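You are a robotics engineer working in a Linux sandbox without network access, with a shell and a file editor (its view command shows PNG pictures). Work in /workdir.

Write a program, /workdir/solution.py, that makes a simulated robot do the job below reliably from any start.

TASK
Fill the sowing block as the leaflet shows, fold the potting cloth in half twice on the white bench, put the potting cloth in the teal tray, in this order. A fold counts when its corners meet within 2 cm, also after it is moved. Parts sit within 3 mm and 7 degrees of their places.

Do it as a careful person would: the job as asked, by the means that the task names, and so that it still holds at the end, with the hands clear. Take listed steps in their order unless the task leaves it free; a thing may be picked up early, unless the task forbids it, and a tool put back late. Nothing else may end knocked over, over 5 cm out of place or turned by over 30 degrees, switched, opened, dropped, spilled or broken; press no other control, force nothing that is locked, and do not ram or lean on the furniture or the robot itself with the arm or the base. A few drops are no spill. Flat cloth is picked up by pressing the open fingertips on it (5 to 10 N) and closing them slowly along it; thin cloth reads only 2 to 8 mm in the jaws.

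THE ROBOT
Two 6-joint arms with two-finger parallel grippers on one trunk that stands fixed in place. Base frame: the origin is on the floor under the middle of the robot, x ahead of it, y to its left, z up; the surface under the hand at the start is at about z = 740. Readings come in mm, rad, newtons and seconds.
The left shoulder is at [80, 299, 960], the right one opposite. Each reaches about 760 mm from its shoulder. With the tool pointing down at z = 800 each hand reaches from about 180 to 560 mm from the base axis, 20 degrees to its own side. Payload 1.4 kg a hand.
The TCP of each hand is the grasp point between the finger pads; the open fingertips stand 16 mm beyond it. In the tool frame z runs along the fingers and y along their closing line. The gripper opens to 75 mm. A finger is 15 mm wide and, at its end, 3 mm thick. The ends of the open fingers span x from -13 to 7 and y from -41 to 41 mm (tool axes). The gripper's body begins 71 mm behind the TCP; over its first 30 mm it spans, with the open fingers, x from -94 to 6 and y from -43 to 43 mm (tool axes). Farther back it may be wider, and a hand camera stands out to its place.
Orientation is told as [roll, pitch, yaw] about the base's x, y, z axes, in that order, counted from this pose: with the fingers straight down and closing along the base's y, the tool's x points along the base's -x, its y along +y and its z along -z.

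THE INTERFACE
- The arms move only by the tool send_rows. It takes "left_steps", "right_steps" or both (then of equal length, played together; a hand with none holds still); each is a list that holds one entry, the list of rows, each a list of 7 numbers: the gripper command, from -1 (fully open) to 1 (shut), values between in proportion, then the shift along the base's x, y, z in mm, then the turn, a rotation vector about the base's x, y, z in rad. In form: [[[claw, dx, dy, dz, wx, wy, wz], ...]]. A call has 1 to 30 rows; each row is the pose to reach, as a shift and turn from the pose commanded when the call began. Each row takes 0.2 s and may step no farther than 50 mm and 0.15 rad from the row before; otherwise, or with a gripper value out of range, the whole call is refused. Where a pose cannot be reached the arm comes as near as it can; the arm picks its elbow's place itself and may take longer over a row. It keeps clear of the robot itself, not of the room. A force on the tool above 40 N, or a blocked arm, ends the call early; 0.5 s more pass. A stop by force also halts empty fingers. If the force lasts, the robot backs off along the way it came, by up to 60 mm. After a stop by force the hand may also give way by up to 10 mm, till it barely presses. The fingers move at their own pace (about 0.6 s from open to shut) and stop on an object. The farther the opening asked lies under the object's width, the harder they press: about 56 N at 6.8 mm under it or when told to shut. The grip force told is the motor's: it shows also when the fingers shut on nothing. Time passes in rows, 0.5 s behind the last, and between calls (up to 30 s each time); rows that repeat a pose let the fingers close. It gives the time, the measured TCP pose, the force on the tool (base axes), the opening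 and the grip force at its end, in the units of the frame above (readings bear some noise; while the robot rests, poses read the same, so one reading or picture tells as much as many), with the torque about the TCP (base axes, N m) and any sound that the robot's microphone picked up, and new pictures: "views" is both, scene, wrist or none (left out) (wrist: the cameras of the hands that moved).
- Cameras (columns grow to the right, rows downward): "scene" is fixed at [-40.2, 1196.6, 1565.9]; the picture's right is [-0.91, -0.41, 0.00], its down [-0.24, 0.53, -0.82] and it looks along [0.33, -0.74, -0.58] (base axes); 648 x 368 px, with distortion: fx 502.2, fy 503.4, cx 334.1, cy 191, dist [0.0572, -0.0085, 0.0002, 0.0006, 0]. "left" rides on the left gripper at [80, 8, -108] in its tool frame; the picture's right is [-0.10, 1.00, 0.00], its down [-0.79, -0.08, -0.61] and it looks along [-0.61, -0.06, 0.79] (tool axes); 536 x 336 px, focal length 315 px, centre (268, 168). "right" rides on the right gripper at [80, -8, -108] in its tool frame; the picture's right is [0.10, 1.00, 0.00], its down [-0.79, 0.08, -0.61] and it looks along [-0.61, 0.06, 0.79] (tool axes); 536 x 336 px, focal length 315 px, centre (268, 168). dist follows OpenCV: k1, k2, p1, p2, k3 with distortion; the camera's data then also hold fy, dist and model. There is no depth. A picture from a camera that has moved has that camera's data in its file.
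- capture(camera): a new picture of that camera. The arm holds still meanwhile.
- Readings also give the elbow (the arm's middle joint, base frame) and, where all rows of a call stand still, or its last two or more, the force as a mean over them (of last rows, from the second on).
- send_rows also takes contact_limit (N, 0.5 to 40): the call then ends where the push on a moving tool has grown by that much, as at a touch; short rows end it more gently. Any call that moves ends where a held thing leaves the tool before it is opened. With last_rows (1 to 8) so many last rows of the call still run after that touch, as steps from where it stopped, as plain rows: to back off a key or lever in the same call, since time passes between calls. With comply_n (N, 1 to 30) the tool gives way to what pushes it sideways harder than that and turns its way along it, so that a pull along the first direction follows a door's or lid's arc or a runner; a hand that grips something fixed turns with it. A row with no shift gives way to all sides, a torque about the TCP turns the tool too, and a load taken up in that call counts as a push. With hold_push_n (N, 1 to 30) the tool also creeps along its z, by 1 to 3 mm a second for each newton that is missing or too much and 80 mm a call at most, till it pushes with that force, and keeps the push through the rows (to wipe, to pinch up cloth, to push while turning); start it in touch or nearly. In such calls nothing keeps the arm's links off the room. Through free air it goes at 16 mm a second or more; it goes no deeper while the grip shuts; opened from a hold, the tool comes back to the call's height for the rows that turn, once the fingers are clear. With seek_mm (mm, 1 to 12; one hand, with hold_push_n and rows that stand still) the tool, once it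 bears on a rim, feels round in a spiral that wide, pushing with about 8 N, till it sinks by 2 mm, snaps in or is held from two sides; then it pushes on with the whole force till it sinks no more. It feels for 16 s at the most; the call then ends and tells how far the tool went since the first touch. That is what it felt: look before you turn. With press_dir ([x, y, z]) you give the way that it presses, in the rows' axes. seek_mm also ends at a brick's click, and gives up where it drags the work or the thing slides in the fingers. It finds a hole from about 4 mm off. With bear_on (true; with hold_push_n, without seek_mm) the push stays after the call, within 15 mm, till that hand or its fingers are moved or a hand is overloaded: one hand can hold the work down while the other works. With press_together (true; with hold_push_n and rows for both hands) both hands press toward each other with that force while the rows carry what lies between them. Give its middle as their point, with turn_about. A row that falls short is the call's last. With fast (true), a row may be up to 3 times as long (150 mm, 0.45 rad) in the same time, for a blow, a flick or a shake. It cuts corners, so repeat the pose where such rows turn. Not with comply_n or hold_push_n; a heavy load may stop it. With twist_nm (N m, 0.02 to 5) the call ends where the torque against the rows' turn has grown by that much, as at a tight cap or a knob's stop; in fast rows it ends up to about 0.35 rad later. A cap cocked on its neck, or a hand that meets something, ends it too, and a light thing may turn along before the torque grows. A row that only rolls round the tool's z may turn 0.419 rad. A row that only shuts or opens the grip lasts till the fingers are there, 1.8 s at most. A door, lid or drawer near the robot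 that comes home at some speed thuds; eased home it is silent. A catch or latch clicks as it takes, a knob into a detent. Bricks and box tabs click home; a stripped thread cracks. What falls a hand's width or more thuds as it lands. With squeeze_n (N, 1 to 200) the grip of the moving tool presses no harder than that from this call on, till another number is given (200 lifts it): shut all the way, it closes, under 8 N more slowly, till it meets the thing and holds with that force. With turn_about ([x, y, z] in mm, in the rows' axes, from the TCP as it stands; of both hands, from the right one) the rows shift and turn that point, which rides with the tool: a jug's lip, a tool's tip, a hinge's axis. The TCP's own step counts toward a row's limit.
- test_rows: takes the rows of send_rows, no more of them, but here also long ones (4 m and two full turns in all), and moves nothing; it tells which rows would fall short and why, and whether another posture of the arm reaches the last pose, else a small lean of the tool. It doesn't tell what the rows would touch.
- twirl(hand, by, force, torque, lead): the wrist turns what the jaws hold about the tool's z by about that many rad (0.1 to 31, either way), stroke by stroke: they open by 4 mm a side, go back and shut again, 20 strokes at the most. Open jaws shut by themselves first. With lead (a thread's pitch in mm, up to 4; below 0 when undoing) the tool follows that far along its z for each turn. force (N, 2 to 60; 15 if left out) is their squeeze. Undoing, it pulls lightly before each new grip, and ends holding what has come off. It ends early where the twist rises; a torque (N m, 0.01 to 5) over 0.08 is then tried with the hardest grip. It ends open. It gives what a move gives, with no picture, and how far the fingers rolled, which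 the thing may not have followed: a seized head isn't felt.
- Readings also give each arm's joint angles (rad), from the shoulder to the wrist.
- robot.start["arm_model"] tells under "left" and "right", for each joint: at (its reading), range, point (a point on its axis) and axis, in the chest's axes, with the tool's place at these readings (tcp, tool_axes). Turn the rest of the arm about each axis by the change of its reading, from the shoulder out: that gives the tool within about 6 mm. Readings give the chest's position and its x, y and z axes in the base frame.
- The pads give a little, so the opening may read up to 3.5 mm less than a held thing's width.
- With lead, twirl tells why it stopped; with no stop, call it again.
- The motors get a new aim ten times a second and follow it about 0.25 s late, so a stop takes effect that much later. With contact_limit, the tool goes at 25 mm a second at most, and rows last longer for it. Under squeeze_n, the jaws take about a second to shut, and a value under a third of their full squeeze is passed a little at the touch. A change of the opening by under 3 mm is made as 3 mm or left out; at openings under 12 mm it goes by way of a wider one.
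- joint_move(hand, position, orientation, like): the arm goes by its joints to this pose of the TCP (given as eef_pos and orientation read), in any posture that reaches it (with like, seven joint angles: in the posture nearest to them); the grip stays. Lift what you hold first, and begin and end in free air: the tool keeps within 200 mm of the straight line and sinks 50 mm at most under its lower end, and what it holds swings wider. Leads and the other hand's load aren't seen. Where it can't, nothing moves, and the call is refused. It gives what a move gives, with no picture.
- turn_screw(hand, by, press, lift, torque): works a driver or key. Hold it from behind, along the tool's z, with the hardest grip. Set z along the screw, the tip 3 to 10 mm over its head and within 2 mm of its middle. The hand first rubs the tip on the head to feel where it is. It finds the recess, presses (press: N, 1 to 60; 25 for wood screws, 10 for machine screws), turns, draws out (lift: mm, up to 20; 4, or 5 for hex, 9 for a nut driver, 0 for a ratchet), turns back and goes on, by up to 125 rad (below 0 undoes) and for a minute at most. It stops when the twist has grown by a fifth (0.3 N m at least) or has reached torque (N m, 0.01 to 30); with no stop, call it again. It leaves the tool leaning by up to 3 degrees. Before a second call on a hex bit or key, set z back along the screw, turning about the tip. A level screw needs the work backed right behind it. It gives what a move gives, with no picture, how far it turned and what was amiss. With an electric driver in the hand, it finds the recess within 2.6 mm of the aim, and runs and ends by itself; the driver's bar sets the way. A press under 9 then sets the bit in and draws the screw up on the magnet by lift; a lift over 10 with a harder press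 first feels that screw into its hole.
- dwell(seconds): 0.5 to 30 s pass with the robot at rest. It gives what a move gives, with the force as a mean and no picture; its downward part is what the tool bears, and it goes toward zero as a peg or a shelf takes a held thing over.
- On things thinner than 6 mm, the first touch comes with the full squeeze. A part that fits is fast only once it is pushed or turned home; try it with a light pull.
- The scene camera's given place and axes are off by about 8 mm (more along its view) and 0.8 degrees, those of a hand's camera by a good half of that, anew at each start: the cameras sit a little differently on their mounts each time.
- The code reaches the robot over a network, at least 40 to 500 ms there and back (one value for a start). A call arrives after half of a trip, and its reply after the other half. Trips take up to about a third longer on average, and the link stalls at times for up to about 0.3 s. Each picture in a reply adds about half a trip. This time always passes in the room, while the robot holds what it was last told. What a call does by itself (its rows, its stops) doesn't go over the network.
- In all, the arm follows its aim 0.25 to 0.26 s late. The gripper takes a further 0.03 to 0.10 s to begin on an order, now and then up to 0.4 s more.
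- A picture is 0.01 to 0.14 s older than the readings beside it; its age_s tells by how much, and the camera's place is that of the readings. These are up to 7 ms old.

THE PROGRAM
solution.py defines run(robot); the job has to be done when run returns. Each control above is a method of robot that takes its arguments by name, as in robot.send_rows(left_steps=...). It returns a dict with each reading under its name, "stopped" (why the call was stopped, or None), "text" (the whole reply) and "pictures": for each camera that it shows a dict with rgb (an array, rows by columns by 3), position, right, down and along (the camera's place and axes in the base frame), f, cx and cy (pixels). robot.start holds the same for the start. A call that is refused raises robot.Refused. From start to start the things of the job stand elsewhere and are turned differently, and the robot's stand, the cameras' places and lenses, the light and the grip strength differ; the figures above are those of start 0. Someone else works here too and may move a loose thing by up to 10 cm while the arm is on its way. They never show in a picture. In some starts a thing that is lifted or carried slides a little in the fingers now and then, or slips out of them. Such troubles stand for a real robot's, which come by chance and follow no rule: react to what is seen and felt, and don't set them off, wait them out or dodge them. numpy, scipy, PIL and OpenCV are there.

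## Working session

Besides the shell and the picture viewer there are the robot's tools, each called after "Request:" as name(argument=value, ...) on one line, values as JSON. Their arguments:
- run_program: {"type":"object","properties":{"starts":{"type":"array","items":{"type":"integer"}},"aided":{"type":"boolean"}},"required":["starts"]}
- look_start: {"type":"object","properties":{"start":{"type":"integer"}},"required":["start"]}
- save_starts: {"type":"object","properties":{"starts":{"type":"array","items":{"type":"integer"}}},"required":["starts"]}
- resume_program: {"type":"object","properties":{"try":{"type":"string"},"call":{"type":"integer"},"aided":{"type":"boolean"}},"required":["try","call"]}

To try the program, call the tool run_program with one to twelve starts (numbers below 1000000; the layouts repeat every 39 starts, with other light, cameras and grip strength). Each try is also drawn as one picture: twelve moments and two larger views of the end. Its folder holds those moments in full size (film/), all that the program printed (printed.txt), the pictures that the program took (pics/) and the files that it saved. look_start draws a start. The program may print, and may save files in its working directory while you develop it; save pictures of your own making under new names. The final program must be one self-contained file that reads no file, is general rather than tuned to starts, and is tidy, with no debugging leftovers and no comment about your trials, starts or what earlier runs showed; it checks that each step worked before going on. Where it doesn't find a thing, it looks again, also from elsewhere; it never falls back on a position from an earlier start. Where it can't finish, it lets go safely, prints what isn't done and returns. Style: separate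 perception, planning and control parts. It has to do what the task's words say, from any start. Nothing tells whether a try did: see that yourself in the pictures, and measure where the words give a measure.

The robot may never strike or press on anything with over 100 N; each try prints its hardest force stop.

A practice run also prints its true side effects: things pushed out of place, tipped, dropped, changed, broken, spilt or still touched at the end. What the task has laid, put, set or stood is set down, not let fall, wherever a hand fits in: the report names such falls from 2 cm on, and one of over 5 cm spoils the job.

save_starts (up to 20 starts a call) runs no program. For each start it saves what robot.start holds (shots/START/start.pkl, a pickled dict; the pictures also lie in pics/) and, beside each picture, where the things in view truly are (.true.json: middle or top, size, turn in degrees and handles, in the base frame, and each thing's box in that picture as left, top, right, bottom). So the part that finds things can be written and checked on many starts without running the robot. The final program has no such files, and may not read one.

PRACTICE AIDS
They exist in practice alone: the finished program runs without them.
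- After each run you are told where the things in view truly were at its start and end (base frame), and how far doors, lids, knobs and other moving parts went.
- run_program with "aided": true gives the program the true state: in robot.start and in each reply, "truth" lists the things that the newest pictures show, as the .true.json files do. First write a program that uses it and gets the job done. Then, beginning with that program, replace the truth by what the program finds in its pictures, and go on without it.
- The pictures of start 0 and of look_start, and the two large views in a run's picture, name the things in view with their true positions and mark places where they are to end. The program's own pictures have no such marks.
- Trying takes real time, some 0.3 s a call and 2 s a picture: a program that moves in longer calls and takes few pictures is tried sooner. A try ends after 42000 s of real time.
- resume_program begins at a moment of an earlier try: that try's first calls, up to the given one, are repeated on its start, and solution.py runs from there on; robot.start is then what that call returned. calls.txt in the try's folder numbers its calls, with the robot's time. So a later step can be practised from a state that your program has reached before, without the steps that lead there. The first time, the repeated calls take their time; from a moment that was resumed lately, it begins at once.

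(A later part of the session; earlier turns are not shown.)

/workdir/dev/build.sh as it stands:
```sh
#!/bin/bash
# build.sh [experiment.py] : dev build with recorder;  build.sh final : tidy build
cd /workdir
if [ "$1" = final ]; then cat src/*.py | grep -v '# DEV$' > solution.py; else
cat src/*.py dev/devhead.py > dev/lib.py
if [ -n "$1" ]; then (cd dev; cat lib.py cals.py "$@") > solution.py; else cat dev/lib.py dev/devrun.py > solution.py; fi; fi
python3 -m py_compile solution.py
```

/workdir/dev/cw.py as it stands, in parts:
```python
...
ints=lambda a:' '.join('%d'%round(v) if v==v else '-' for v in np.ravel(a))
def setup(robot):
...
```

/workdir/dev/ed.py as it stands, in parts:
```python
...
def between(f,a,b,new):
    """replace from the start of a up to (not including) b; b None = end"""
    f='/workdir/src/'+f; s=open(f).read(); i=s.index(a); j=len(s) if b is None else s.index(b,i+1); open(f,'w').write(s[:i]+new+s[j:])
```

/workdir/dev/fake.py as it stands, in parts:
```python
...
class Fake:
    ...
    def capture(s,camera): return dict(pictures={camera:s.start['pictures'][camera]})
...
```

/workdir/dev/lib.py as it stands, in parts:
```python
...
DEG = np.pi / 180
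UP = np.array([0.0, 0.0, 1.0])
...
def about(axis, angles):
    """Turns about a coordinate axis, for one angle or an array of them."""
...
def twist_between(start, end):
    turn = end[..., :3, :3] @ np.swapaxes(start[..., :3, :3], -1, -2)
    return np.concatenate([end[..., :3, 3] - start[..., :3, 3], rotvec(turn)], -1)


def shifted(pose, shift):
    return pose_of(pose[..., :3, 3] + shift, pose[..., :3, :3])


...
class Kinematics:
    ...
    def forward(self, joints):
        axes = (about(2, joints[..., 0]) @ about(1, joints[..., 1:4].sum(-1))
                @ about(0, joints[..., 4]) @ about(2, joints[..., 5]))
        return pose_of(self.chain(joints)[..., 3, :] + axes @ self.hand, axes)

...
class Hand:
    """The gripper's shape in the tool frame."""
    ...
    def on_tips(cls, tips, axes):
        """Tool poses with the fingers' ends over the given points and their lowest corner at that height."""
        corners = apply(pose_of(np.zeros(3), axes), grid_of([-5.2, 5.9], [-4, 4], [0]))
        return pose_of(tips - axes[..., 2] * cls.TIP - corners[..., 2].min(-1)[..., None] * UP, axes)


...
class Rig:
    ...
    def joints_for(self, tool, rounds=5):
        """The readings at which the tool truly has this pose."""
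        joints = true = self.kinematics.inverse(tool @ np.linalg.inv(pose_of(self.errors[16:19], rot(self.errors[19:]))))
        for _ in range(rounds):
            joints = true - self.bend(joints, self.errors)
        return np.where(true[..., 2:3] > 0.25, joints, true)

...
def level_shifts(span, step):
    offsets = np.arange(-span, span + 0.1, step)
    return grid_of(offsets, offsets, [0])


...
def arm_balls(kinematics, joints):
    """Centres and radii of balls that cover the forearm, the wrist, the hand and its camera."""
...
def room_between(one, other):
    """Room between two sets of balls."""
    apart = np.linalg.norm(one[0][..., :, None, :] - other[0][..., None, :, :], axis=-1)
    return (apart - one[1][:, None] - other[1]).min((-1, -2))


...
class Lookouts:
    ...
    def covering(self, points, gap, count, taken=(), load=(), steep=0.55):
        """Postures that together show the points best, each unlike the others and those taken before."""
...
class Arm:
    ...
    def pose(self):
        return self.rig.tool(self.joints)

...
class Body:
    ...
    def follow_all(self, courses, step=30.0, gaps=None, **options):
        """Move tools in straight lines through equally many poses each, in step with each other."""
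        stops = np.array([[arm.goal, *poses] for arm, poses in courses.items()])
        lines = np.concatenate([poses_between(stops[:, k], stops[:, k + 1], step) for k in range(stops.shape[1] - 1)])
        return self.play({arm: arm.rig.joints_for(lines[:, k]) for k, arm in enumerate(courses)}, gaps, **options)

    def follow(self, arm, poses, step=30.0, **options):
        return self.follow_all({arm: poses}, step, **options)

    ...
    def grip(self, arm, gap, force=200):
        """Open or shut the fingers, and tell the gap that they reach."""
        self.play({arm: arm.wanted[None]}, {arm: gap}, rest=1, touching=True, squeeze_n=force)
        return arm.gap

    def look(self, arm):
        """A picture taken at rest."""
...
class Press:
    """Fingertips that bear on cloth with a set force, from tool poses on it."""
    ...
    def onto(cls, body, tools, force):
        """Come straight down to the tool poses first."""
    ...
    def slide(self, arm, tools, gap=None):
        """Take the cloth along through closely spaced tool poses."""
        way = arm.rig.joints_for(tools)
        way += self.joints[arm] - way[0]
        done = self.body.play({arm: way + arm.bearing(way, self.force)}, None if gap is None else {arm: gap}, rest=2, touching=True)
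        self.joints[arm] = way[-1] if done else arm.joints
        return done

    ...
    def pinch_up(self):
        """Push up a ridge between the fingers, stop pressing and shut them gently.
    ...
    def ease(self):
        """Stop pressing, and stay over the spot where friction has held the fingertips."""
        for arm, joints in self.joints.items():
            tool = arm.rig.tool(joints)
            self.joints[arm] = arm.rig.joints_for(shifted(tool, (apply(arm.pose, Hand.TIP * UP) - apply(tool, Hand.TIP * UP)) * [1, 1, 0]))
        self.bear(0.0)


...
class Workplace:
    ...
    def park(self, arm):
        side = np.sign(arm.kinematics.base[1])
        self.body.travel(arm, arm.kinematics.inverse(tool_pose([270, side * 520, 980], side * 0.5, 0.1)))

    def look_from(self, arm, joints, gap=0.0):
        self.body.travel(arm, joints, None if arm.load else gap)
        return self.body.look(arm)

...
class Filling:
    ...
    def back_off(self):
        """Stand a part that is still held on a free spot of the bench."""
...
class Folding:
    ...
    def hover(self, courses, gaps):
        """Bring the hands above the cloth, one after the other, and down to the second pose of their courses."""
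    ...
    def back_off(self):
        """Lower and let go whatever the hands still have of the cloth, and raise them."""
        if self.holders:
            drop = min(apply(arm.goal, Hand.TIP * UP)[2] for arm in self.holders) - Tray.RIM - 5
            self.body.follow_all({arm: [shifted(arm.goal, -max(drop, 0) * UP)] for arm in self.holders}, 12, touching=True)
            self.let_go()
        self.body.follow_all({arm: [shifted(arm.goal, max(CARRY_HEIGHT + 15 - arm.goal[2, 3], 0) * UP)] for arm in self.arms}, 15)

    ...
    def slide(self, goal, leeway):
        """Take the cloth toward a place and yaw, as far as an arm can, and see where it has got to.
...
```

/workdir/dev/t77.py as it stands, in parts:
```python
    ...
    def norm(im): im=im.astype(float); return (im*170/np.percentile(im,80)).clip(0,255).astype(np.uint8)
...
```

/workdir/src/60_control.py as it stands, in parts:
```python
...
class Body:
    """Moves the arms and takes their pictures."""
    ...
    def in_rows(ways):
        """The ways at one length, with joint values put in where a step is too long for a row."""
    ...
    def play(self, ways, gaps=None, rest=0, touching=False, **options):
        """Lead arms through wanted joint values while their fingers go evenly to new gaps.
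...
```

Request:
resume_program(try="084_start69", call=427, aided=true)

```text
start 69: the program ran to its end; ended at 1018 s after 138 calls; force stops 0; side effects: none; picture: runs/087_start69/film.png
truly, at the start (base frame, mm): sowing block middle [552.0, 238.0, 754.0], turned -86.0 degrees; red seed tube middle [283.0, 139.0, 769.0], turned -175.0 degrees; yellow seed tube middle [307.0, 356.0, 769.0], turned -33.0 degrees; blue seed tube middle [349.0, 302.0, 769.0], turned -23.0 degrees; green seed tube middle [221.0, 277.0, 769.0], turned -140.0 degrees; purple seed tube middle [436.0, 447.0, 769.0], turned 103.0 degrees; soil tamper middle [375.0, 125.0, 775.0], turned -121.0 degrees; dust blower middle [440.0, 375.0, 782.0], turned -112.0 degrees; leaf brush middle [372.0, 508.0, 781.0], turned -68.0 degrees; dropper bottle middle [287.0, 218.0, 780.0], turned -93.0 degrees; seedling dibber middle [404.0, 199.0, 784.0], turned 92.0 degrees; potting cloth middle [474.0, -86.0, 741.0], its own corners [[271.0, 48.0, 742.0], [330.0, -271.0, 741.0], [667.0, -215.0, 741.0], [609.0, 104.0, 741.0]], 100% lying open; white bench top [548.0, -50.0, 740.0], turned -90.0 degrees; teal tray top [526.0, -365.0, 744.0], turned -91.0 degrees
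truly, at the end (base frame, mm): sowing block middle [552.0, 238.0, 754.0], turned -86.0 degrees; red seed tube middle [576.0, 342.0, 779.0], turned -64.0 degrees; yellow seed tube middle [579.0, 291.0, 779.0], turned -26.0 degrees; blue seed tube middle [582.0, 240.0, 779.0], turned -30.0 degrees; green seed tube middle [585.0, 188.0, 779.0], turned -73.0 degrees; purple seed tube middle [589.0, 137.0, 779.0], turned 64.0 degrees; dust blower middle [519.0, 286.0, 792.0], turned -124.0 degrees; leaf brush middle [523.0, 237.0, 791.0], turned 180.0 degrees; dropper bottle middle [526.0, 185.0, 790.0], turned -157.0 degrees; seedling dibber middle [528.0, 134.0, 794.0], turned 89.0 degrees; potting cloth middle [360.0, -25.0, 744.0], its own corners [[432.0, 131.0, 741.0], [393.0, -189.0, 741.0], [475.0, -166.0, 741.0], [422.0, 153.0, 741.0]], 55% lying open; white bench top [548.0, -50.0, 740.0], turned -90.0 degrees; teal tray top [468.0, -287.0, 745.0], turned -89.0 degrees; teal tray middle [468.0, -287.0, 753.0], turned -89.0 degrees
start [526.0, -365.0, 744.0] -91.0 271 48 330 -271 667 -215 609 104 748.0
slid [513.0, -341.0, 744.0] -94.0 269 81 324 -236 633 -221 611 100 761.0
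fold [468.0, -287.0, 745.0] -89.0 432 131 393 -189 475 -166 422 153 763.0
```

```bash
cd /workdir/dev; cat > p1.py <<'EOF'
def run(robot):
    F=setup(robot); T=F.robot.T; F.workplace.places={}; L,R=F.arms
    def tell(t): F.robot.capture(camera='scene'); print(t,T['teal tray'].get('top'),T['teal tray']['yaw'],ints(np.array(T['potting cloth']['own_corners'])[:,:2]),T['potting cloth']['top_z'],L.force,R.force)
    tell('start')
    hold=Hand.on_tips(np.array([490,-320,744.]),about(2,0.)@about(1,np.pi-.1))
    pull=Hand.on_tips(np.array([400,-60,742.]),about(2,-60*DEG)@about(1,np.pi-.1))
    F.watch.unmoved=lambda *a:True
    F.hover({L:shifted(pull,np.outer([110,45],UP)),R:shifted(hold,np.outer([110,45],UP))},[75,75])
    press=Press.onto(F.body,{L:pull,R:hold},12)
    for k in range(3):
        press.slide(L,shifted(pull,np.outer(np.linspace(k,k+1,4),[-6,13,0]))); tell('pulled'); F.body.look(R)
    press.ease(); F.back_off(); tell('off')
    F.workplace.park(L); F.workplace.look_from(R,F.workplace.lookouts[R].covering(np.array([[420,-250,745.]])+level_shifts(30,15),0.0,2)[1])
EOF
./build.sh resdata.py cw.py p1.py
```

```text
(no output)
```

Request:
resume_program(try="084_start69", call=427, aided=true)

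```text
start 69: the program crashed; ended at 746 s after 2 calls; force stops 0; side effects: none; picture: runs/088_start69/film.png
truly, at the start (base frame, mm): sowing block middle [552.0, 238.0, 754.0], turned -86.0 degrees; red seed tube middle [283.0, 139.0, 769.0], turned -175.0 degrees; yellow seed tube middle [307.0, 356.0, 769.0], turned -33.0 degrees; blue seed tube middle [349.0, 302.0, 769.0], turned -23.0 degrees; green seed tube middle [221.0, 277.0, 769.0], turned -140.0 degrees; purple seed tube middle [436.0, 447.0, 769.0], turned 103.0 degrees; soil tamper middle [375.0, 125.0, 775.0], turned -121.0 degrees; dust blower middle [440.0, 375.0, 782.0], turned -112.0 degrees; leaf brush middle [372.0, 508.0, 781.0], turned -68.0 degrees; dropper bottle middle [287.0, 218.0, 780.0], turned -93.0 degrees; seedling dibber middle [404.0, 199.0, 784.0], turned 92.0 degrees; potting cloth middle [474.0, -86.0, 741.0], its own corners [[271.0, 48.0, 742.0], [330.0, -271.0, 741.0], [667.0, -215.0, 741.0], [609.0, 104.0, 741.0]], 100% lying open; white bench top [548.0, -50.0, 740.0], turned -90.0 degrees; teal tray top [526.0, -365.0, 744.0], turned -91.0 degrees
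truly, at the end (base frame, mm): sowing block middle [552.0, 238.0, 754.0], turned -86.0 degrees; red seed tube middle [576.0, 342.0, 779.0], turned -64.0 degrees; yellow seed tube middle [579.0, 291.0, 779.0], turned -26.0 degrees; blue seed tube middle [582.0, 240.0, 779.0], turned -30.0 degrees; green seed tube middle [585.0, 188.0, 779.0], turned -73.0 degrees; purple seed tube middle [589.0, 137.0, 779.0], turned 64.0 degrees; soil tamper middle [516.0, 337.0, 785.0], turned -17.0 degrees; dust blower middle [519.0, 286.0, 792.0], turned -124.0 degrees; leaf brush middle [523.0, 237.0, 791.0], turned 180.0 degrees; dropper bottle middle [526.0, 185.0, 790.0], turned -157.0 degrees; seedling dibber middle [528.0, 134.0, 794.0], turned 89.0 degrees; potting cloth middle [474.0, -86.0, 741.0], its own corners [[271.0, 48.0, 742.0], [330.0, -271.0, 741.0], [667.0, -215.0, 741.0], [609.0, 104.0, 741.0]], 100% lying open; white bench top [548.0, -50.0, 740.0], turned -90.0 degrees; black point tile middle [251.0, 856.0, 766.0], turned -90.0 degrees; sowing leaflet middle [782.0, 161.0, 873.0], turned -90.0 degrees
Traceback (most recent call last):
  File "solution.py", line 2709, in run
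    tell('start')
    ~~~~^^^^^^^^^
  File "solution.py", line 2708, in tell
    def tell(t): F.robot.capture(camera='scene'); print(t,T['teal tray'].get('top'),T['teal tray']['yaw'],ints(np.array(T['potting cloth']['own_corners'])[:,:2]),T['potting cloth']['top_z'],L.force,R.force)
                                                          ~^^^^^^^^^^^^^
KeyError: 'teal tray'
```

```bash
cd /workdir/dev; sed -i "s/^    tell('start')$//; s/def tell(t): F.robot.capture(camera='scene');/def tell(t): F.robot.capture(camera='right'); F.robot.capture(camera='scene');/" p1.py; ./build.sh resdata.py cw.py p1.py
```

```text
(no output)
```

Request:
resume_program(try="084_start69", call=427, aided=true)

```text
start 69: the program ran to its end; ended at 802 s after 35 calls; force stops 0; side effects: none; picture: runs/089_start69/film.png
truly, at the start (base frame, mm): sowing block middle [552.0, 238.0, 754.0], turned -86.0 degrees; red seed tube middle [283.0, 139.0, 769.0], turned -175.0 degrees; yellow seed tube middle [307.0, 356.0, 769.0], turned -33.0 degrees; blue seed tube middle [349.0, 302.0, 769.0], turned -23.0 degrees; green seed tube middle [221.0, 277.0, 769.0], turned -140.0 degrees; purple seed tube middle [436.0, 447.0, 769.0], turned 103.0 degrees; soil tamper middle [375.0, 125.0, 775.0], turned -121.0 degrees; dust blower middle [440.0, 375.0, 782.0], turned -112.0 degrees; leaf brush middle [372.0, 508.0, 781.0], turned -68.0 degrees; dropper bottle middle [287.0, 218.0, 780.0], turned -93.0 degrees; seedling dibber middle [404.0, 199.0, 784.0], turned 92.0 degrees; potting cloth middle [474.0, -86.0, 741.0], its own corners [[271.0, 48.0, 742.0], [330.0, -271.0, 741.0], [667.0, -215.0, 741.0], [609.0, 104.0, 741.0]], 100% lying open; white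 bench top [548.0, -50.0, 740.0], turned -90.0 degrees; teal tray top [526.0, -365.0, 744.0], turned -91.0 degrees
truly, at the end (base frame, mm): sowing block middle [552.0, 238.0, 754.0], turned -86.0 degrees; red seed tube middle [576.0, 342.0, 779.0], turned -64.0 degrees; yellow seed tube middle [579.0, 291.0, 779.0], turned -26.0 degrees; blue seed tube middle [582.0, 240.0, 779.0], turned -30.0 degrees; green seed tube middle [585.0, 188.0, 779.0], turned -73.0 degrees; purple seed tube middle [589.0, 137.0, 779.0], turned 64.0 degrees; soil tamper middle [516.0, 337.0, 785.0], turned -17.0 degrees; dust blower middle [519.0, 286.0, 792.0], turned -124.0 degrees; leaf brush middle [523.0, 237.0, 791.0], turned 180.0 degrees; dropper bottle middle [526.0, 185.0, 790.0], turned -157.0 degrees; potting cloth middle [472.0, -84.0, 741.0], its own corners [[270.0, 46.0, 742.0], [331.0, -270.0, 741.0], [661.0, -213.0, 741.0], [607.0, 105.0, 741.0]], 100% lying open; white bench top [548.0, -50.0, 740.0], turned -90.0 degrees; teal tray top [526.0, -365.0, 744.0], turned -91.0 degrees; teal tray middle [526.0, -365.0, 752.0], turned -91.0 degrees; potted blunt-leaved haworthia middle [828.0, -390.0, 778.0], turned -95.0 degrees; potted olive haworthia middle [813.0, -485.0, 787.0], turned -88.0 degrees
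pulled [526.0, -365.0, 744.0] -91.0 271 48 330 -271 667 -215 609 104 748.0 [ 2.3 -2.3 10.7] [ 1.6 -0.7 13.6]
pulled [526.0, -365.0, 744.0] -91.0 271 49 330 -269 666 -215 609 103 747.0 [ 2.5 -4.7  6.9] [ 2.8 -0.3 12.5]
pulled [526.0, -365.0, 744.0] -91.0 270 50 332 -267 664 -214 609 104 747.0 [ 1.7 -6.   8. ] [ 1.4  0.8 11.1]
off [526.0, -365.0, 744.0] -91.0 270 46 331 -270 661 -213 607 105 748.0 [ 4.1 -5.2 -0.3] [0.6 1.2 0.2]
```

```bash
cd /workdir/dev; cat > p1.py <<'EOF'
def run(robot):
    F=setup(robot); T=F.robot.T; F.workplace.places={}; L,R=F.arms; B=F.body
    def tell(t): F.robot.capture(camera='right'); F.robot.capture(camera='left'); print(t,ints(T['teal tray'].get('top')),T['teal tray']['yaw'],'|',ints(np.array(T['potting cloth']['own_corners'])[1:3,:2]),'|',ints(L.force),'|',ints(R.force),L.gap,ints(L.pose[:3,3]))
    hold=Hand.on_tips(np.array([470,-466,748.]),about(2,-90*DEG)@about(1,np.pi))
    pull=Hand.on_tips(np.array([468,-80,742.]),about(2,-80*DEG)@about(1,np.pi-.2))
    F.watch.unmoved=lambda *a:True
    F.hover({L:shifted(pull,np.outer([110,45],UP)),R:shifted(hold,np.outer([110,45],UP))},[44,75])
    B.follow(R,[hold],10,rest=1); Press.onto(B,{L:pull},12).pinch_up(); B.grip(L,0)
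    for k in range(1,7):
        B.follow(L,[shifted(pull,np.array([2,15,5])*k)],5,rest=1,touching=True); tell('pulled')
    B.follow(L,[shifted(pull,np.array([5,25,8]))],5,rest=1,touching=True); B.grip(L,30); F.back_off(); tell('off')
    F.workplace.park(L); F.workplace.look_from(R,F.workplace.lookouts[R].covering(np.array([[420,-250,745.]])+level_shifts(30,15),0.0,2)[1])
EOF
./build.sh resdata.py cw.py p1.py
```

```text
(no output)
```

Request:
resume_program(try="084_start69", call=427, aided=true)

```text
start 69: the program crashed; ended at 768 s after 9 calls; force stops 0; side effects: cloth tray is still touched; potting cloth is still touched; picture: runs/090_start69/film.png
truly, at the start (base frame, mm): sowing block middle [552.0, 238.0, 754.0], turned -86.0 degrees; red seed tube middle [283.0, 139.0, 769.0], turned -175.0 degrees; yellow seed tube middle [307.0, 356.0, 769.0], turned -33.0 degrees; blue seed tube middle [349.0, 302.0, 769.0], turned -23.0 degrees; green seed tube middle [221.0, 277.0, 769.0], turned -140.0 degrees; purple seed tube middle [436.0, 447.0, 769.0], turned 103.0 degrees; soil tamper middle [375.0, 125.0, 775.0], turned -121.0 degrees; dust blower middle [440.0, 375.0, 782.0], turned -112.0 degrees; leaf brush middle [372.0, 508.0, 781.0], turned -68.0 degrees; dropper bottle middle [287.0, 218.0, 780.0], turned -93.0 degrees; seedling dibber middle [404.0, 199.0, 784.0], turned 92.0 degrees; potting cloth middle [474.0, -86.0, 741.0], its own corners [[271.0, 48.0, 742.0], [330.0, -271.0, 741.0], [667.0, -215.0, 741.0], [609.0, 104.0, 741.0]], 100% lying open; white bench top [548.0, -50.0, 740.0], turned -90.0 degrees; teal tray top [526.0, -365.0, 744.0], turned -91.0 degrees
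truly, at the end (base frame, mm): sowing block middle [552.0, 238.0, 754.0], turned -86.0 degrees; red seed tube middle [576.0, 342.0, 779.0], turned -64.0 degrees; yellow seed tube middle [579.0, 291.0, 779.0], turned -26.0 degrees; blue seed tube middle [582.0, 240.0, 779.0], turned -30.0 degrees; green seed tube middle [585.0, 188.0, 779.0], turned -73.0 degrees; purple seed tube middle [589.0, 137.0, 779.0], turned 64.0 degrees; soil tamper middle [516.0, 337.0, 785.0], turned -17.0 degrees; dust blower middle [519.0, 286.0, 792.0], turned -124.0 degrees; leaf brush middle [523.0, 237.0, 791.0], turned 180.0 degrees; dropper bottle middle [526.0, 185.0, 790.0], turned -157.0 degrees; seedling dibber middle [528.0, 134.0, 794.0], turned 89.0 degrees; potting cloth middle [457.0, -78.0, 741.0], its own corners [[253.0, 33.0, 742.0], [332.0, -273.0, 741.0], [646.0, -198.0, 741.0], [584.0, 111.0, 741.0]], 99% lying open; white bench top [548.0, -50.0, 740.0], turned -90.0 degrees; teal tray middle [526.0, -365.0, 752.0], turned -91.0 degrees; potted olive haworthia middle [813.0, -485.0, 787.0], turned -88.0 degrees; potted blunt-leaved haworthia middle [828.0, -390.0, 778.0], turned -95.0 degrees
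Traceback (most recent call last):
  File "solution.py", line 2713, in run
    B.follow(R,[hold],10,rest=1); Press.onto(B,{L:pull},12).pinch_up(); B.grip(L,0)
                                  ~~~~~~~~~~^^^^^^^^^^^^^^^
  File "solution.py", line 1861, in onto
    body.settle(arm, tool, Hand.TIP * UP, 1.0, 4)
    ~~~~~~~~~~~^^^^^^^^^^^^^^^^^^^^^^^^^^^^^^^^^^
  File "solution.py", line 1826, in settle
    self.follow(arm, [nudged(arm.pose, 0.8 * twist_between(arm.pose, pose))], 3.0, rest=1)
    ~~~~~~~~~~~^^^^^^^^^^^^^^^^^^^^^^^^^^^^^^^^^^^^^^^^^^^^^^^^^^^^^^^^^^^^^^^^^^^^^^^^^^^
  File "solution.py", line 1801, in follow
    return self.follow_all({arm: poses}, step, **options)
           ~~~~~~~~~~~~~~~^^^^^^^^^^^^^^^^^^^^^^^^^^^^^^^
  File "solution.py", line 1798, in follow_all
    return self.play({arm: arm.rig.joints_for(lines[:, k]) for k, arm in enumerate(courses)}, gaps, **options)
           ~~~~~~~~~^^^^^^^^^^^^^^^^^^^^^^^^^^^^^^^^^^^^^^^^^^^^^^^^^^^^^^^^^^^^^^^^^^^^^^^^^^^^^^^^^^^^^^^^^^
  File "solution.py", line 1779, in play
    reply = self.robot.send_rows(views="none", **steps, **options)
  File "solution.py", line 2646, in call
    r=getattr(s.robot,n)(**k); pickle.dump((n,k,r),s.f); s.f.flush(); _CLOCK[0]+=1; _CLOCK[1]=r.get('time_s',_CLOCK[1]); s.note(r); s.last=r
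Refused: row 20 steps farther than a row can; nothing moved
```

```bash
cd /workdir/dev; cat > /tmp/e.py <<'EOF'
from ed import *
between('60_control.py','        poses = np.array([arm.kinematics.forward(way) for arm, way in zip(ways, full)])','    def play(','''        poses = np.array([arm.kinematics.forward(way + arm.lag) for arm, way in zip(ways, full)])
        steps = twist_between(poses[:, :-1].reshape(-1, 4, 4), poses[:, 1:].reshape(-1, 4, 4)).reshape(len(ways), count, 2, 3)
        parts = (np.linalg.norm(steps, axis=3) / [44, 0.135]).max((0, 2)).astype(int) + 1
        full = np.concatenate([np.linspace(full[:, k], full[:, k + 1], part + 1)[1:] for k, part in enumerate(parts)])
        ways = {arm: full[:, k] for k, arm in enumerate(ways)}
        return (ways, count) if len(full) == count else Body.in_rows(ways)

''')
EOF
PYTHONPATH=. python3 /tmp/e.py; sed -i 's/np.array(\[468,-80,742.\]),about(2,-80\*DEG)@about(1,np.pi-.2)/np.array([452,10,742.]),about(2,-80*DEG)@about(1,np.pi-.25)/' p1.py; ./build.sh resdata.py cw.py p1.py
```

```text
(no output)
```

Request:
resume_program(try="084_start69", call=427, aided=true)

```text
start 69: the program crashed; ended at 779 s after 16 calls; force stops 0; side effects: cloth tray is still touched; potting cloth is still touched; picture: runs/091_start69/film.png
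truly, at the start (base frame, mm): sowing block middle [552.0, 238.0, 754.0], turned -86.0 degrees; red seed tube middle [283.0, 139.0, 769.0], turned -175.0 degrees; yellow seed tube middle [307.0, 356.0, 769.0], turned -33.0 degrees; blue seed tube middle [349.0, 302.0, 769.0], turned -23.0 degrees; green seed tube middle [221.0, 277.0, 769.0], turned -140.0 degrees; purple seed tube middle [436.0, 447.0, 769.0], turned 103.0 degrees; soil tamper middle [375.0, 125.0, 775.0], turned -121.0 degrees; dust blower middle [440.0, 375.0, 782.0], turned -112.0 degrees; leaf brush middle [372.0, 508.0, 781.0], turned -68.0 degrees; dropper bottle middle [287.0, 218.0, 780.0], turned -93.0 degrees; seedling dibber middle [404.0, 199.0, 784.0], turned 92.0 degrees; potting cloth middle [474.0, -86.0, 741.0], its own corners [[271.0, 48.0, 742.0], [330.0, -271.0, 741.0], [667.0, -215.0, 741.0], [609.0, 104.0, 741.0]], 100% lying open; white bench top [548.0, -50.0, 740.0], turned -90.0 degrees; teal tray top [526.0, -365.0, 744.0], turned -91.0 degrees
truly, at the end (base frame, mm): sowing block middle [552.0, 238.0, 754.0], turned -86.0 degrees; red seed tube middle [576.0, 342.0, 779.0], turned -64.0 degrees; yellow seed tube middle [579.0, 291.0, 779.0], turned -26.0 degrees; blue seed tube middle [582.0, 240.0, 779.0], turned -30.0 degrees; green seed tube middle [585.0, 188.0, 779.0], turned -73.0 degrees; purple seed tube middle [589.0, 137.0, 779.0], turned 64.0 degrees; soil tamper middle [516.0, 337.0, 785.0], turned -17.0 degrees; dust blower middle [519.0, 286.0, 792.0], turned -124.0 degrees; leaf brush middle [523.0, 237.0, 791.0], turned 180.0 degrees; dropper bottle middle [526.0, 185.0, 790.0], turned -157.0 degrees; seedling dibber middle [528.0, 134.0, 794.0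], turned 89.0 degrees; potting cloth middle [479.0, -80.0, 743.0], its own corners [[318.0, 60.0, 742.0], [331.0, -258.0, 741.0], [658.0, -209.0, 741.0], [592.0, 108.0, 741.0]], 91% lying open; white bench top [548.0, -50.0, 740.0], turned -90.0 degrees; teal tray middle [526.0, -365.0, 752.0], turned -91.0 degrees; potted olive haworthia middle [813.0, -485.0, 787.0], turned -88.0 degrees; sowing leaflet middle [782.0, 161.0, 873.0], turned -90.0 degrees
Traceback (most recent call last):
  File "solution.py", line 2716, in run
    B.follow(L,[shifted(pull,np.array([2,15,5])*k)],5,rest=1,touching=True); tell('pulled')
                                                                             ~~~~^^^^^^^^^^
  File "solution.py", line 2709, in tell
    def tell(t): F.robot.capture(camera='right'); F.robot.capture(camera='left'); print(t,ints(T['teal tray'].get('top')),T['teal tray']['yaw'],'|',ints(np.array(T['potting cloth']['own_corners'])[1:3,:2]),'|',ints(L.force),'|',ints(R.force),L.gap,ints(L.pose[:3,3]))
                                                                                          ~~~~^^^^^^^^^^^^^^^^^^^^^^^^^^^
  File "solution.py", line 2684, in <lambda>
    ints=lambda a:' '.join('%d'%round(v) if v==v else '-' for v in np.ravel(a))
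                  ~~~~~~~~^^^^^^^^^^^^^^^^^^^^^^^^^^^^^^^^^^^^^^^^^^^^^^^^^^^^^
  File "solution.py", line 2684, in <genexpr>
    ints=lambda a:' '.join('%d'%round(v) if v==v else '-' for v in np.ravel(a))
                                ~~~~~^^^
TypeError: type NoneType doesn't define __round__ method
```

```bash
cd /workdir/dev; sed -i "s/ints(T\['teal tray'\].get('top'))/ints(T['teal tray']['centre'])/" p1.py; ./build.sh resdata.py cw.py p1.py
```

```text
(no output)
```

Request:
resume_program(try="084_start69", call=427, aided=true)

```text
start 69: the program ran to its end; ended at 811 s after 40 calls; force stops 0; side effects: none; picture: runs/092_start69/film.png
truly, at the start (base frame, mm): sowing block middle [552.0, 238.0, 754.0], turned -86.0 degrees; red seed tube middle [283.0, 139.0, 769.0], turned -175.0 degrees; yellow seed tube middle [307.0, 356.0, 769.0], turned -33.0 degrees; blue seed tube middle [349.0, 302.0, 769.0], turned -23.0 degrees; green seed tube middle [221.0, 277.0, 769.0], turned -140.0 degrees; purple seed tube middle [436.0, 447.0, 769.0], turned 103.0 degrees; soil tamper middle [375.0, 125.0, 775.0], turned -121.0 degrees; dust blower middle [440.0, 375.0, 782.0], turned -112.0 degrees; leaf brush middle [372.0, 508.0, 781.0], turned -68.0 degrees; dropper bottle middle [287.0, 218.0, 780.0], turned -93.0 degrees; seedling dibber middle [404.0, 199.0, 784.0], turned 92.0 degrees; potting cloth middle [474.0, -86.0, 741.0], its own corners [[271.0, 48.0, 742.0], [330.0, -271.0, 741.0], [667.0, -215.0, 741.0], [609.0, 104.0, 741.0]], 100% lying open; white bench top [548.0, -50.0, 740.0], turned -90.0 degrees; teal tray top [526.0, -365.0, 744.0], turned -91.0 degrees
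truly, at the end (base frame, mm): sowing block middle [552.0, 238.0, 754.0], turned -86.0 degrees; yellow seed tube middle [579.0, 291.0, 779.0], turned -26.0 degrees; blue seed tube middle [582.0, 240.0, 779.0], turned -30.0 degrees; green seed tube middle [585.0, 188.0, 779.0], turned -73.0 degrees; purple seed tube middle [589.0, 137.0, 779.0], turned 64.0 degrees; leaf brush middle [523.0, 237.0, 791.0], turned 180.0 degrees; dropper bottle middle [526.0, 185.0, 790.0], turned -157.0 degrees; potting cloth middle [482.0, -70.0, 745.0], its own corners [[334.0, 66.0, 742.0], [350.0, -248.0, 741.0], [660.0, -189.0, 741.0], [578.0, 111.0, 741.0]], 83% lying open; white bench top [548.0, -50.0, 740.0], turned -90.0 degrees; teal tray top [535.0, -365.0, 744.0], turned -96.0 degrees; teal tray middle [535.0, -365.0, 752.0], turned -96.0 degrees; potted blunt-leaved haworthia middle [828.0, -390.0, 778.0], turned -95.0 degrees; potted olive haworthia middle [813.0, -485.0, 787.0], turned -88.0 degrees; potted sparse haworthia middle [828.0, -580.0, 782.0], turned -81.0 degrees
pulled 526 -365 752 -91.0 | 331 -258 657 -199 | -1 -1 0 | 0 0 5 2.1 453 21 764
pulled 529 -364 752 -92.0 | 335 -253 652 -198 | 1 -4 -1 | 0 0 6 2.1 456 30 769
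pulled 532 -362 752 -93.0 | 341 -247 649 -194 | 1 -5 0 | 1 1 6 2.1 459 39 775
pulled 536 -359 752 -95.0 | 349 -240 644 -189 | 0 -4 -1 | 2 1 6 2.1 461 49 781
pulled 539 -356 752 -96.0 | 356 -234 639 -184 | 2 -6 0 | 1 2 6 2.1 462 59 786
pulled 541 -353 752 -98.0 | 361 -228 636 -181 | 2 -6 -1 | 2 4 7 2.1 466 67 792
off 535 -365 752 -96.0 | 350 -248 660 -189 | 0 1 -1 | 0 0 -1 30.1 458 41 861
```

```bash
cd /workdir/dev; cat > p1.py <<'EOF'
def run(robot):
    F=setup(robot); T=F.robot.T; F.workplace.places={}; L,R=F.arms; B=F.body
    def tell(t): F.robot.capture(camera='right'); F.robot.capture(camera='left'); print(t,ints(T['teal tray']['centre']),T['teal tray']['yaw'],'|',ints(np.array(T['potting cloth']['own_corners'])[1:3]),T['potting cloth']['top_z'],'|',ints(L.force),'|',ints(R.force),R.gap,ints(R.pose[:3,3]))
    hold=Hand.on_tips(np.array([417,-305,750.]),about(2,89*DEG)@about(1,np.pi))
    pull=Hand.on_tips(np.array([400,-150,742.]),about(2,-55*DEG)@about(1,np.pi-.6))
    F.watch.unmoved=lambda *a:True
    print(room_between(*(arm_balls(a.kinematics,a.rig.joints_for(t)) for a,t in((L,pull),(R,hold)))),L.rig.joints_for(pull))
    F.hover({R:shifted(hold,np.outer([110,45],UP))},[30])
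    B.follow(R,[hold],10,rest=1); B.grip(R,0); tell('grip')
    for d in ([0,0,12],[0,0,28],[0,-28,28],[0,-28,0]):
        B.follow(R,[shifted(hold,np.array(d))],5,rest=1,touching=True); tell(d)
    B.grip(R,30); F.back_off(); tell('off')
    F.workplace.park(L); F.workplace.look_from(R,F.workplace.lookouts[R].covering(np.array([[420,-250,745.]])+level_shifts(30,15),0.0,2)[1])
EOF
./build.sh resdata.py cw.py p1.py
```

```text
(no output)
```

Request:
resume_program(try="084_start69", call=427, aided=true)

```text
start 69: the program ran to its end; ended at 787 s after 27 calls; force stops 0; side effects: none; picture: runs/093_start69/film.png
truly, at the start (base frame, mm): sowing block middle [552.0, 238.0, 754.0], turned -86.0 degrees; red seed tube middle [283.0, 139.0, 769.0], turned -175.0 degrees; yellow seed tube middle [307.0, 356.0, 769.0], turned -33.0 degrees; blue seed tube middle [349.0, 302.0, 769.0], turned -23.0 degrees; green seed tube middle [221.0, 277.0, 769.0], turned -140.0 degrees; purple seed tube middle [436.0, 447.0, 769.0], turned 103.0 degrees; soil tamper middle [375.0, 125.0, 775.0], turned -121.0 degrees; dust blower middle [440.0, 375.0, 782.0], turned -112.0 degrees; leaf brush middle [372.0, 508.0, 781.0], turned -68.0 degrees; dropper bottle middle [287.0, 218.0, 780.0], turned -93.0 degrees; seedling dibber middle [404.0, 199.0, 784.0], turned 92.0 degrees; potting cloth middle [474.0, -86.0, 741.0], its own corners [[271.0, 48.0, 742.0], [330.0, -271.0, 741.0], [667.0, -215.0, 741.0], [609.0, 104.0, 741.0]], 100% lying open; white bench top [548.0, -50.0, 740.0], turned -90.0 degrees; teal tray top [526.0, -365.0, 744.0], turned -91.0 degrees
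truly, at the end (base frame, mm): sowing block middle [552.0, 238.0, 754.0], turned -86.0 degrees; red seed tube middle [576.0, 342.0, 779.0], turned -64.0 degrees; yellow seed tube middle [579.0, 291.0, 779.0], turned -26.0 degrees; blue seed tube middle [582.0, 240.0, 779.0], turned -30.0 degrees; green seed tube middle [585.0, 188.0, 779.0], turned -73.0 degrees; purple seed tube middle [589.0, 137.0, 779.0], turned 64.0 degrees; soil tamper middle [516.0, 337.0, 785.0], turned -17.0 degrees; dust blower middle [519.0, 286.0, 792.0], turned -124.0 degrees; leaf brush middle [523.0, 237.0, 791.0], turned 180.0 degrees; dropper bottle middle [526.0, 185.0, 790.0], turned -157.0 degrees; potting cloth middle [470.0, -112.0, 741.0], its own corners [[260.0, 10.0, 742.0], [345.0, -302.0, 741.0], [665.0, -234.0, 741.0], [596.0, 83.0, 741.0]], 100% lying open; white bench top [548.0, -50.0, 740.0], turned -90.0 degrees; teal tray top [536.0, -392.0, 744.0], turned -91.0 degrees; teal tray middle [536.0, -392.0, 752.0], turned -91.0 degrees; potted blunt-leaved haworthia middle [828.0, -390.0, 778.0], turned -95.0 degrees; potted olive haworthia middle [813.0, -485.0, 787.0], turned -88.0 degrees
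14.237524513254094 [-0.94  0.94  1.18  0.37  0.02 -0.  ]
grip 535 -367 753 -91.0 | 342 -273 741 667 -215 741 749.0 | 0 0 0 | -1 1 1 2.6 415 -305 764
[0, 0, 12] 530 -365 757 -91.0 | 344 -272 741 667 -215 741 758.0 | 1 -1 0 | 0 0 -2 2.6 410 -305 774
[0, 0, 28] 528 -365 770 -91.0 | 345 -273 741 666 -217 741 771.0 | 2 0 0 | 0 1 -2 2.6 409 -305 788
[0, -28, 28] 529 -391 772 -91.0 | 347 -300 741 665 -233 741 772.0 | 0 0 0 | 1 0 -3 2.6 409 -332 790
[0, -28, 0] 536 -392 754 -91.0 | 345 -302 741 665 -234 741 754.0 | 1 1 0 | -1 0 0 2.6 416 -332 766
off 536 -392 752 -91.0 | 345 -302 741 665 -234 741 753.0 | 1 1 0 | 0 -1 -1 29.6 418 -333 865
```

```bash
cd /workdir/dev; cat > p1.py <<'EOF'
def run(robot):
    F=setup(robot); T=F.robot.T; F.workplace.places={}; L,R=F.arms; B=F.body
    def tell(t): F.robot.capture(camera='right'); F.robot.capture(camera='left'); print(t,ints(T['teal tray']['centre']),T['teal tray']['yaw'],'|',ints(np.array(T['potting cloth']['own_corners'])[1:2]),'|',ints(L.force),'|',ints(R.force),L.gap,ints(L.pose[:3,3]))
    hold=Hand.on_tips(np.array([470,-478,750.]),about(2,-1*DEG)@about(1,np.pi))
    pull=Hand.on_tips(np.array([452,10,742.]),about(2,-80*DEG)@about(1,np.pi-.25))
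    F.watch.unmoved=lambda *a:True
    F.hover({L:shifted(pull,np.outer([110,45],UP)),R:shifted(hold,np.outer([110,45],UP))},[44,30])
    B.follow(R,[hold],10,rest=1); B.grip(R,0); Press.onto(B,{L:pull},12).pinch_up(); B.grip(L,0)
    for k in range(2,9):
        B.follow_all({L:[shifted(pull,np.array([2,20,2])*k)],R:[shifted(hold,np.array([0,-10,0])*k)]},5,rest=1,touching=True); tell('pulled')
    B.follow_all({L:[shifted(pull,np.array([5,25,8]))],R:[hold]},5,rest=1,touching=True); B.grip(L,30); B.grip(R,30); F.back_off(); tell('off')
EOF
./build.sh resdata.py cw.py p1.py
```

```text
(no output)
```

Request:
resume_program(try="084_start69", call=427, aided=true)

```text
start 69: the program ran to its end; ended at 816 s after 45 calls; force stops 0; side effects: none; picture: runs/094_start69/film.png
truly, at the start (base frame, mm): sowing block middle [552.0, 238.0, 754.0], turned -86.0 degrees; red seed tube middle [283.0, 139.0, 769.0], turned -175.0 degrees; yellow seed tube middle [307.0, 356.0, 769.0], turned -33.0 degrees; blue seed tube middle [349.0, 302.0, 769.0], turned -23.0 degrees; green seed tube middle [221.0, 277.0, 769.0], turned -140.0 degrees; purple seed tube middle [436.0, 447.0, 769.0], turned 103.0 degrees; soil tamper middle [375.0, 125.0, 775.0], turned -121.0 degrees; dust blower middle [440.0, 375.0, 782.0], turned -112.0 degrees; leaf brush middle [372.0, 508.0, 781.0], turned -68.0 degrees; dropper bottle middle [287.0, 218.0, 780.0], turned -93.0 degrees; seedling dibber middle [404.0, 199.0, 784.0], turned 92.0 degrees; potting cloth middle [474.0, -86.0, 741.0], its own corners [[271.0, 48.0, 742.0], [330.0, -271.0, 741.0], [667.0, -215.0, 741.0], [609.0, 104.0, 741.0]], 100% lying open; white bench top [548.0, -50.0, 740.0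], turned -90.0 degrees; teal tray top [526.0, -365.0, 744.0], turned -91.0 degrees
truly, at the end (base frame, mm): sowing block middle [552.0, 238.0, 754.0], turned -86.0 degrees; red seed tube middle [576.0, 342.0, 779.0], turned -64.0 degrees; yellow seed tube middle [579.0, 291.0, 779.0], turned -26.0 degrees; blue seed tube middle [582.0, 240.0, 779.0], turned -30.0 degrees; green seed tube middle [585.0, 188.0, 779.0], turned -73.0 degrees; purple seed tube middle [589.0, 137.0, 779.0], turned 64.0 degrees; soil tamper middle [516.0, 337.0, 785.0], turned -17.0 degrees; dust blower middle [519.0, 286.0, 792.0], turned -124.0 degrees; leaf brush middle [523.0, 237.0, 791.0], turned 180.0 degrees; dropper bottle middle [526.0, 185.0, 790.0], turned -157.0 degrees; seedling dibber middle [528.0, 134.0, 794.0], turned 89.0 degrees; potting cloth middle [471.0, -81.0, 745.0], its own corners [[311.0, 27.0, 742.0], [340.0, -241.0, 741.0], [615.0, -223.0, 741.0], [594.0, 99.0, 741.0]], 77% lying open; white bench top [548.0, -50.0, 740.0], turned -90.0 degrees; teal tray top [525.0, -363.0, 744.0], turned -92.0 degrees; teal tray middle [525.0, -363.0, 752.0], turned -92.0 degrees; sowing leaflet middle [782.0, 161.0, 873.0], turned -90.0 degrees
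pulled 531 -374 756 -92.0 | 343 -268 741 | 0 -4 -1 | 0 3 1 2.2 457 36 766
pulled 534 -375 759 -93.0 | 350 -267 741 | 0 -7 0 | -2 6 1 2.2 460 45 771
pulled 538 -375 762 -94.0 | 360 -266 741 | 1 -7 0 | -2 8 0 2.2 464 52 775
pulled 540 -374 765 -94.0 | 369 -265 741 | 0 -10 0 | 0 10 0 2.2 466 60 780
pulled 544 -373 769 -95.0 | 380 -262 741 | 0 -12 0 | -1 11 1 2.2 469 67 786
pulled 546 -372 772 -96.0 | 393 -258 741 | 0 -16 -1 | -6 18 2 2.2 472 74 790
pulled 549 -371 773 -97.0 | 402 -254 741 | 0 -18 0 | 7 12 -1 2.2 476 82 795
off 525 -363 752 -92.0 | 340 -241 741 | -1 1 0 | -6 2 -1 30.2 456 39 864
```

```bash
cd /workdir; for d in runs/084_start* runs/068_start*; do echo -n "${d##*_start}: "; grep -E "TROUBLE|SETBACK" $d/log.txt | sed -E 's/^\[([0-9]*) [0-9]*s\] (TROUBLE|SETBACK) (the )?/\1 /' | head -4 | tr '\n' ';'; grep -c SLID $d/log.txt; done; echo; grep -h -B1 "SLID" runs/084_start{6[1-5],67,69,7?}/log.txt runs/068_start*/log.txt | cut -c1-100 | head -50
```

```text
41: 121 blue seed tube does not go into its hole;405 block is not where it was;443 block is not where it was;481 block is not where it was;6
61: 0
63: 0
64: 0
65: 296 seedling dibber slipped out of the fingers;0
66: 3
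67: 0
68: 0
69: 0
70: 1
71: 0
72: 0
0: 140 red seed tube is not where it was;0
1: 0
15: 0
17: 199 purple seed tube does not go into its hole;1
18: 0
19: 0
20: 0
21: 0
3: 0
5: 0
8: 108 yellow seed tube is not where it was;442 leaf brush does not go into its hole;1
9: 280 seedling dibber slipped out of the fingers;0

[376 548s]   held [-0.21 -0.03 -0.37 -0.03 -0.01  0.02] 0.56 24.5
[376 548s]   slid? [-3.47 -0.18  1.01  0.05 -4.44 -0.03] 0.81 SLID
--
[398 677s]   held [ 0.37  0.29 -0.42 -0.03 -0.01  0.02] 0.52 24.9
[398 677s]   slid? [-0.53 -0.53  4.56 -0.22  4.64  0.14] 0.75 SLID
--
[436 717s]   held [ 1.1  -0.03  2.97 -0.04 -0.01  0.03] 0.53 24.6
[436 717s]   slid? [-0.32 -0.71  8.92 -0.18  5.    0.12] 0.76 SLID
```

```bash
cd /workdir; grep -hE "^\[[0-9 s]*\]   block \[" runs/084_start*/log.txt runs/068_start*/log.txt | awk '{print $(NF-1), $NF}' | sort -n | head -40 | tr '\n' ';'; echo; grep -hE "  refit .*\[" runs/084_start*/log.txt runs/068_start*/log.txt | awk '{print $(NF-1), $(NF-2), $4}' | sort -n | head -30 | tr '\n' ';'; echo; awk '/^\[(11[0-9]|12[0-9]|13[0-5]) /' runs/084_start41/log.txt | cut -c1-130;  awk '/^\[(19[0-9]) /' runs/068_start17/log.txt | cut -c1-130; grep -h "down 6 [25]" runs/084_start*/log.txt runs/068_start*/log.txt | wc -l;  grep -h "down 6 0" runs/084_start*/log.txt runs/068_start*/log.txt | wc -l
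```

```text
0.38 113;0.41 115;0.42 116;0.42 116;0.43 115;0.44 113;0.44 117;0.46 114;0.46 114;0.47 114;0.49 114;0.53 36;0.56 41;0.61 66;0.62 72;0.63 133;0.64 110;0.64 122;0.65 153;0.65 60;0.68 97;0.69 51;0.69 58;0.7 105;0.7 66;0.71 133;0.71 76;0.72 116;0.72 74;0.73 164;0.73 293;0.73 85;0.74 155;0.74 23;0.74 294;0.74 85;0.75 106;0.75 177;0.75 204;0.75 210;
0.38 0.32 red;0.41 0.49 yellow;0.43 0.49 dropper;0.45 0.52 seedling;0.47 0.33 red;0.47 0.41 leaf;0.48 0.53 seedling;0.49 0.41 red;0.49 0.54 purple;0.5 0.43 yellow;0.51 0.33 leaf;0.51 0.54 dropper;0.51 0.55 blue;0.51 0.61 red;0.52 0.56 green;0.52 0.57 green;0.52 0.57 purple;0.53 0.4 red;0.53 0.54 yellow;0.53 0.56 green;0.53 0.56 seedling;0.53 0.58 purple;0.54 0.58 seedling;0.55 0.38 red;0.55 0.52 soil;0.55 0.52 yellow;0.55 0.58 yellow;0.55 0.59 green;0.56 0.54 red;0.56 0.55 purple;
[110 306s] put blue seed tube True [633.6  336.06 800.53] yaw 4 slant 30 room 22
[113 312s]   held [ 0.4   0.5   0.29 -0.18 -0.    0.11] 0.71 23.0
[113 312s]   slid? [ 4.05  0.43 -3.35 -0.1  18.94  0.08] 0.48 
[113 312s]   block [-1.49  0.32 -0.64 -0.1  -0.01 -0.09] 0.82 460
[117 320s]   held [ 1.21  0.51 -0.98  0.05 -0.   -0.03] 0.7 23.0
[117 320s]   slid? [12.01  0.17 -1.96 -0.12 24.31  0.11] 0.6 
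[117 320s]   block [-0.01 -1.   -1.33  0.    0.18 -0.13] 0.74 294
[117 320s]    settle [ 0.36 -0.03  1.69] [-0.27 -0.09 -0.28]
[118 325s]   down 6 0 [ 1.89  0.56 10.78] [1.9 0.6 5.8]
[119 328s]   down 6 2.5 [ 1.88  1.34 10.96] [ 0.4 -0.1  3.1]
[120 332s]   down 6 5 [ 1.65  1.66 10.9 ] [-0.2  0.8  4. ]
[121 335s] TROUBLE the blue seed tube does not go into its hole
[123 337s]   held [-0.12  0.04  0.99 -0.11  0.01  0.07] 0.8 23.0
[124 337s] put blue seed tube True [632.1  335.27 801.19] yaw 4 slant 30 room 23
[127 342s]   held [ 0.4   0.47  0.33 -0.17  0.01  0.1 ] 0.72 23.0
[127 342s]   slid? [ 4.34  0.44 -3.79 -0.08 19.08  0.06] 0.58 
[127 342s]   block [ 0.68  0.48 -0.17 -0.06 -0.04  0.12] 0.81 464
[131 350s]   held [ 1.31  0.55 -1.1   0.01 -0.   -0.  ] 0.72 22.9
[131 350s]   slid? [ 9.28  0.25  0.3  -0.15 19.86  0.13] 0.57 
[131 350s]   block [-0.8   0.29 -1.03  0.06  0.17 -0.05] 0.73 293
[131 350s]    settle [-1.52 -0.59  3.43] [-0.2   0.04 -0.32]
[132 353s]    settle [ 1.14 -0.27  4.05] [-0.06 -0.47 -0.26]
[133 354s]    settle [-1.57  1.04  0.23] [-0.19 -0.02 -0.15]
[134 356s]    settle [ 1.67 -0.68  4.1 ] [-0.41 -0.6  -0.41]
[135 357s]    settle [-0.64 -0.11  2.62] [-0.2   0.04 -0.32]
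[192 350s]   held [ 0.7   0.1  -1.39  0.07  0.   -0.04] 0.81 23.2
[192 350s]   block [ 0.02 -0.44 -0.07  0.02  0.01 -0.05] 0.89 119
[192 350s]    settle [-1.96  1.19 -0.54] [-0.25 -0.23  0.11]
[193 351s]    settle [1.81 0.32 4.45] [-0.31 -0.74  0.16]
[194 353s]    settle [-0.88  0.13 -0.53] [-0.1  -0.19  0.13]
[195 354s]    settle [-0.37 -0.07 -0.04] [-0.1  -0.19  0.13]
[196 356s]   down 6 0 [ 1.45 -0.81 11.53] [ 1.7 -0.2  3.9]
[197 359s]   down 6 2.5 [ 1.45  0.18 11.73] [ 0.5 -0.4  2.6]
[198 362s]   down 6 5 [ 1.66  0.57 11.55] [-0.5  0.5  3.1]
[199 366s] TROUBLE the purple seed tube does not go into its hole
24
231
```

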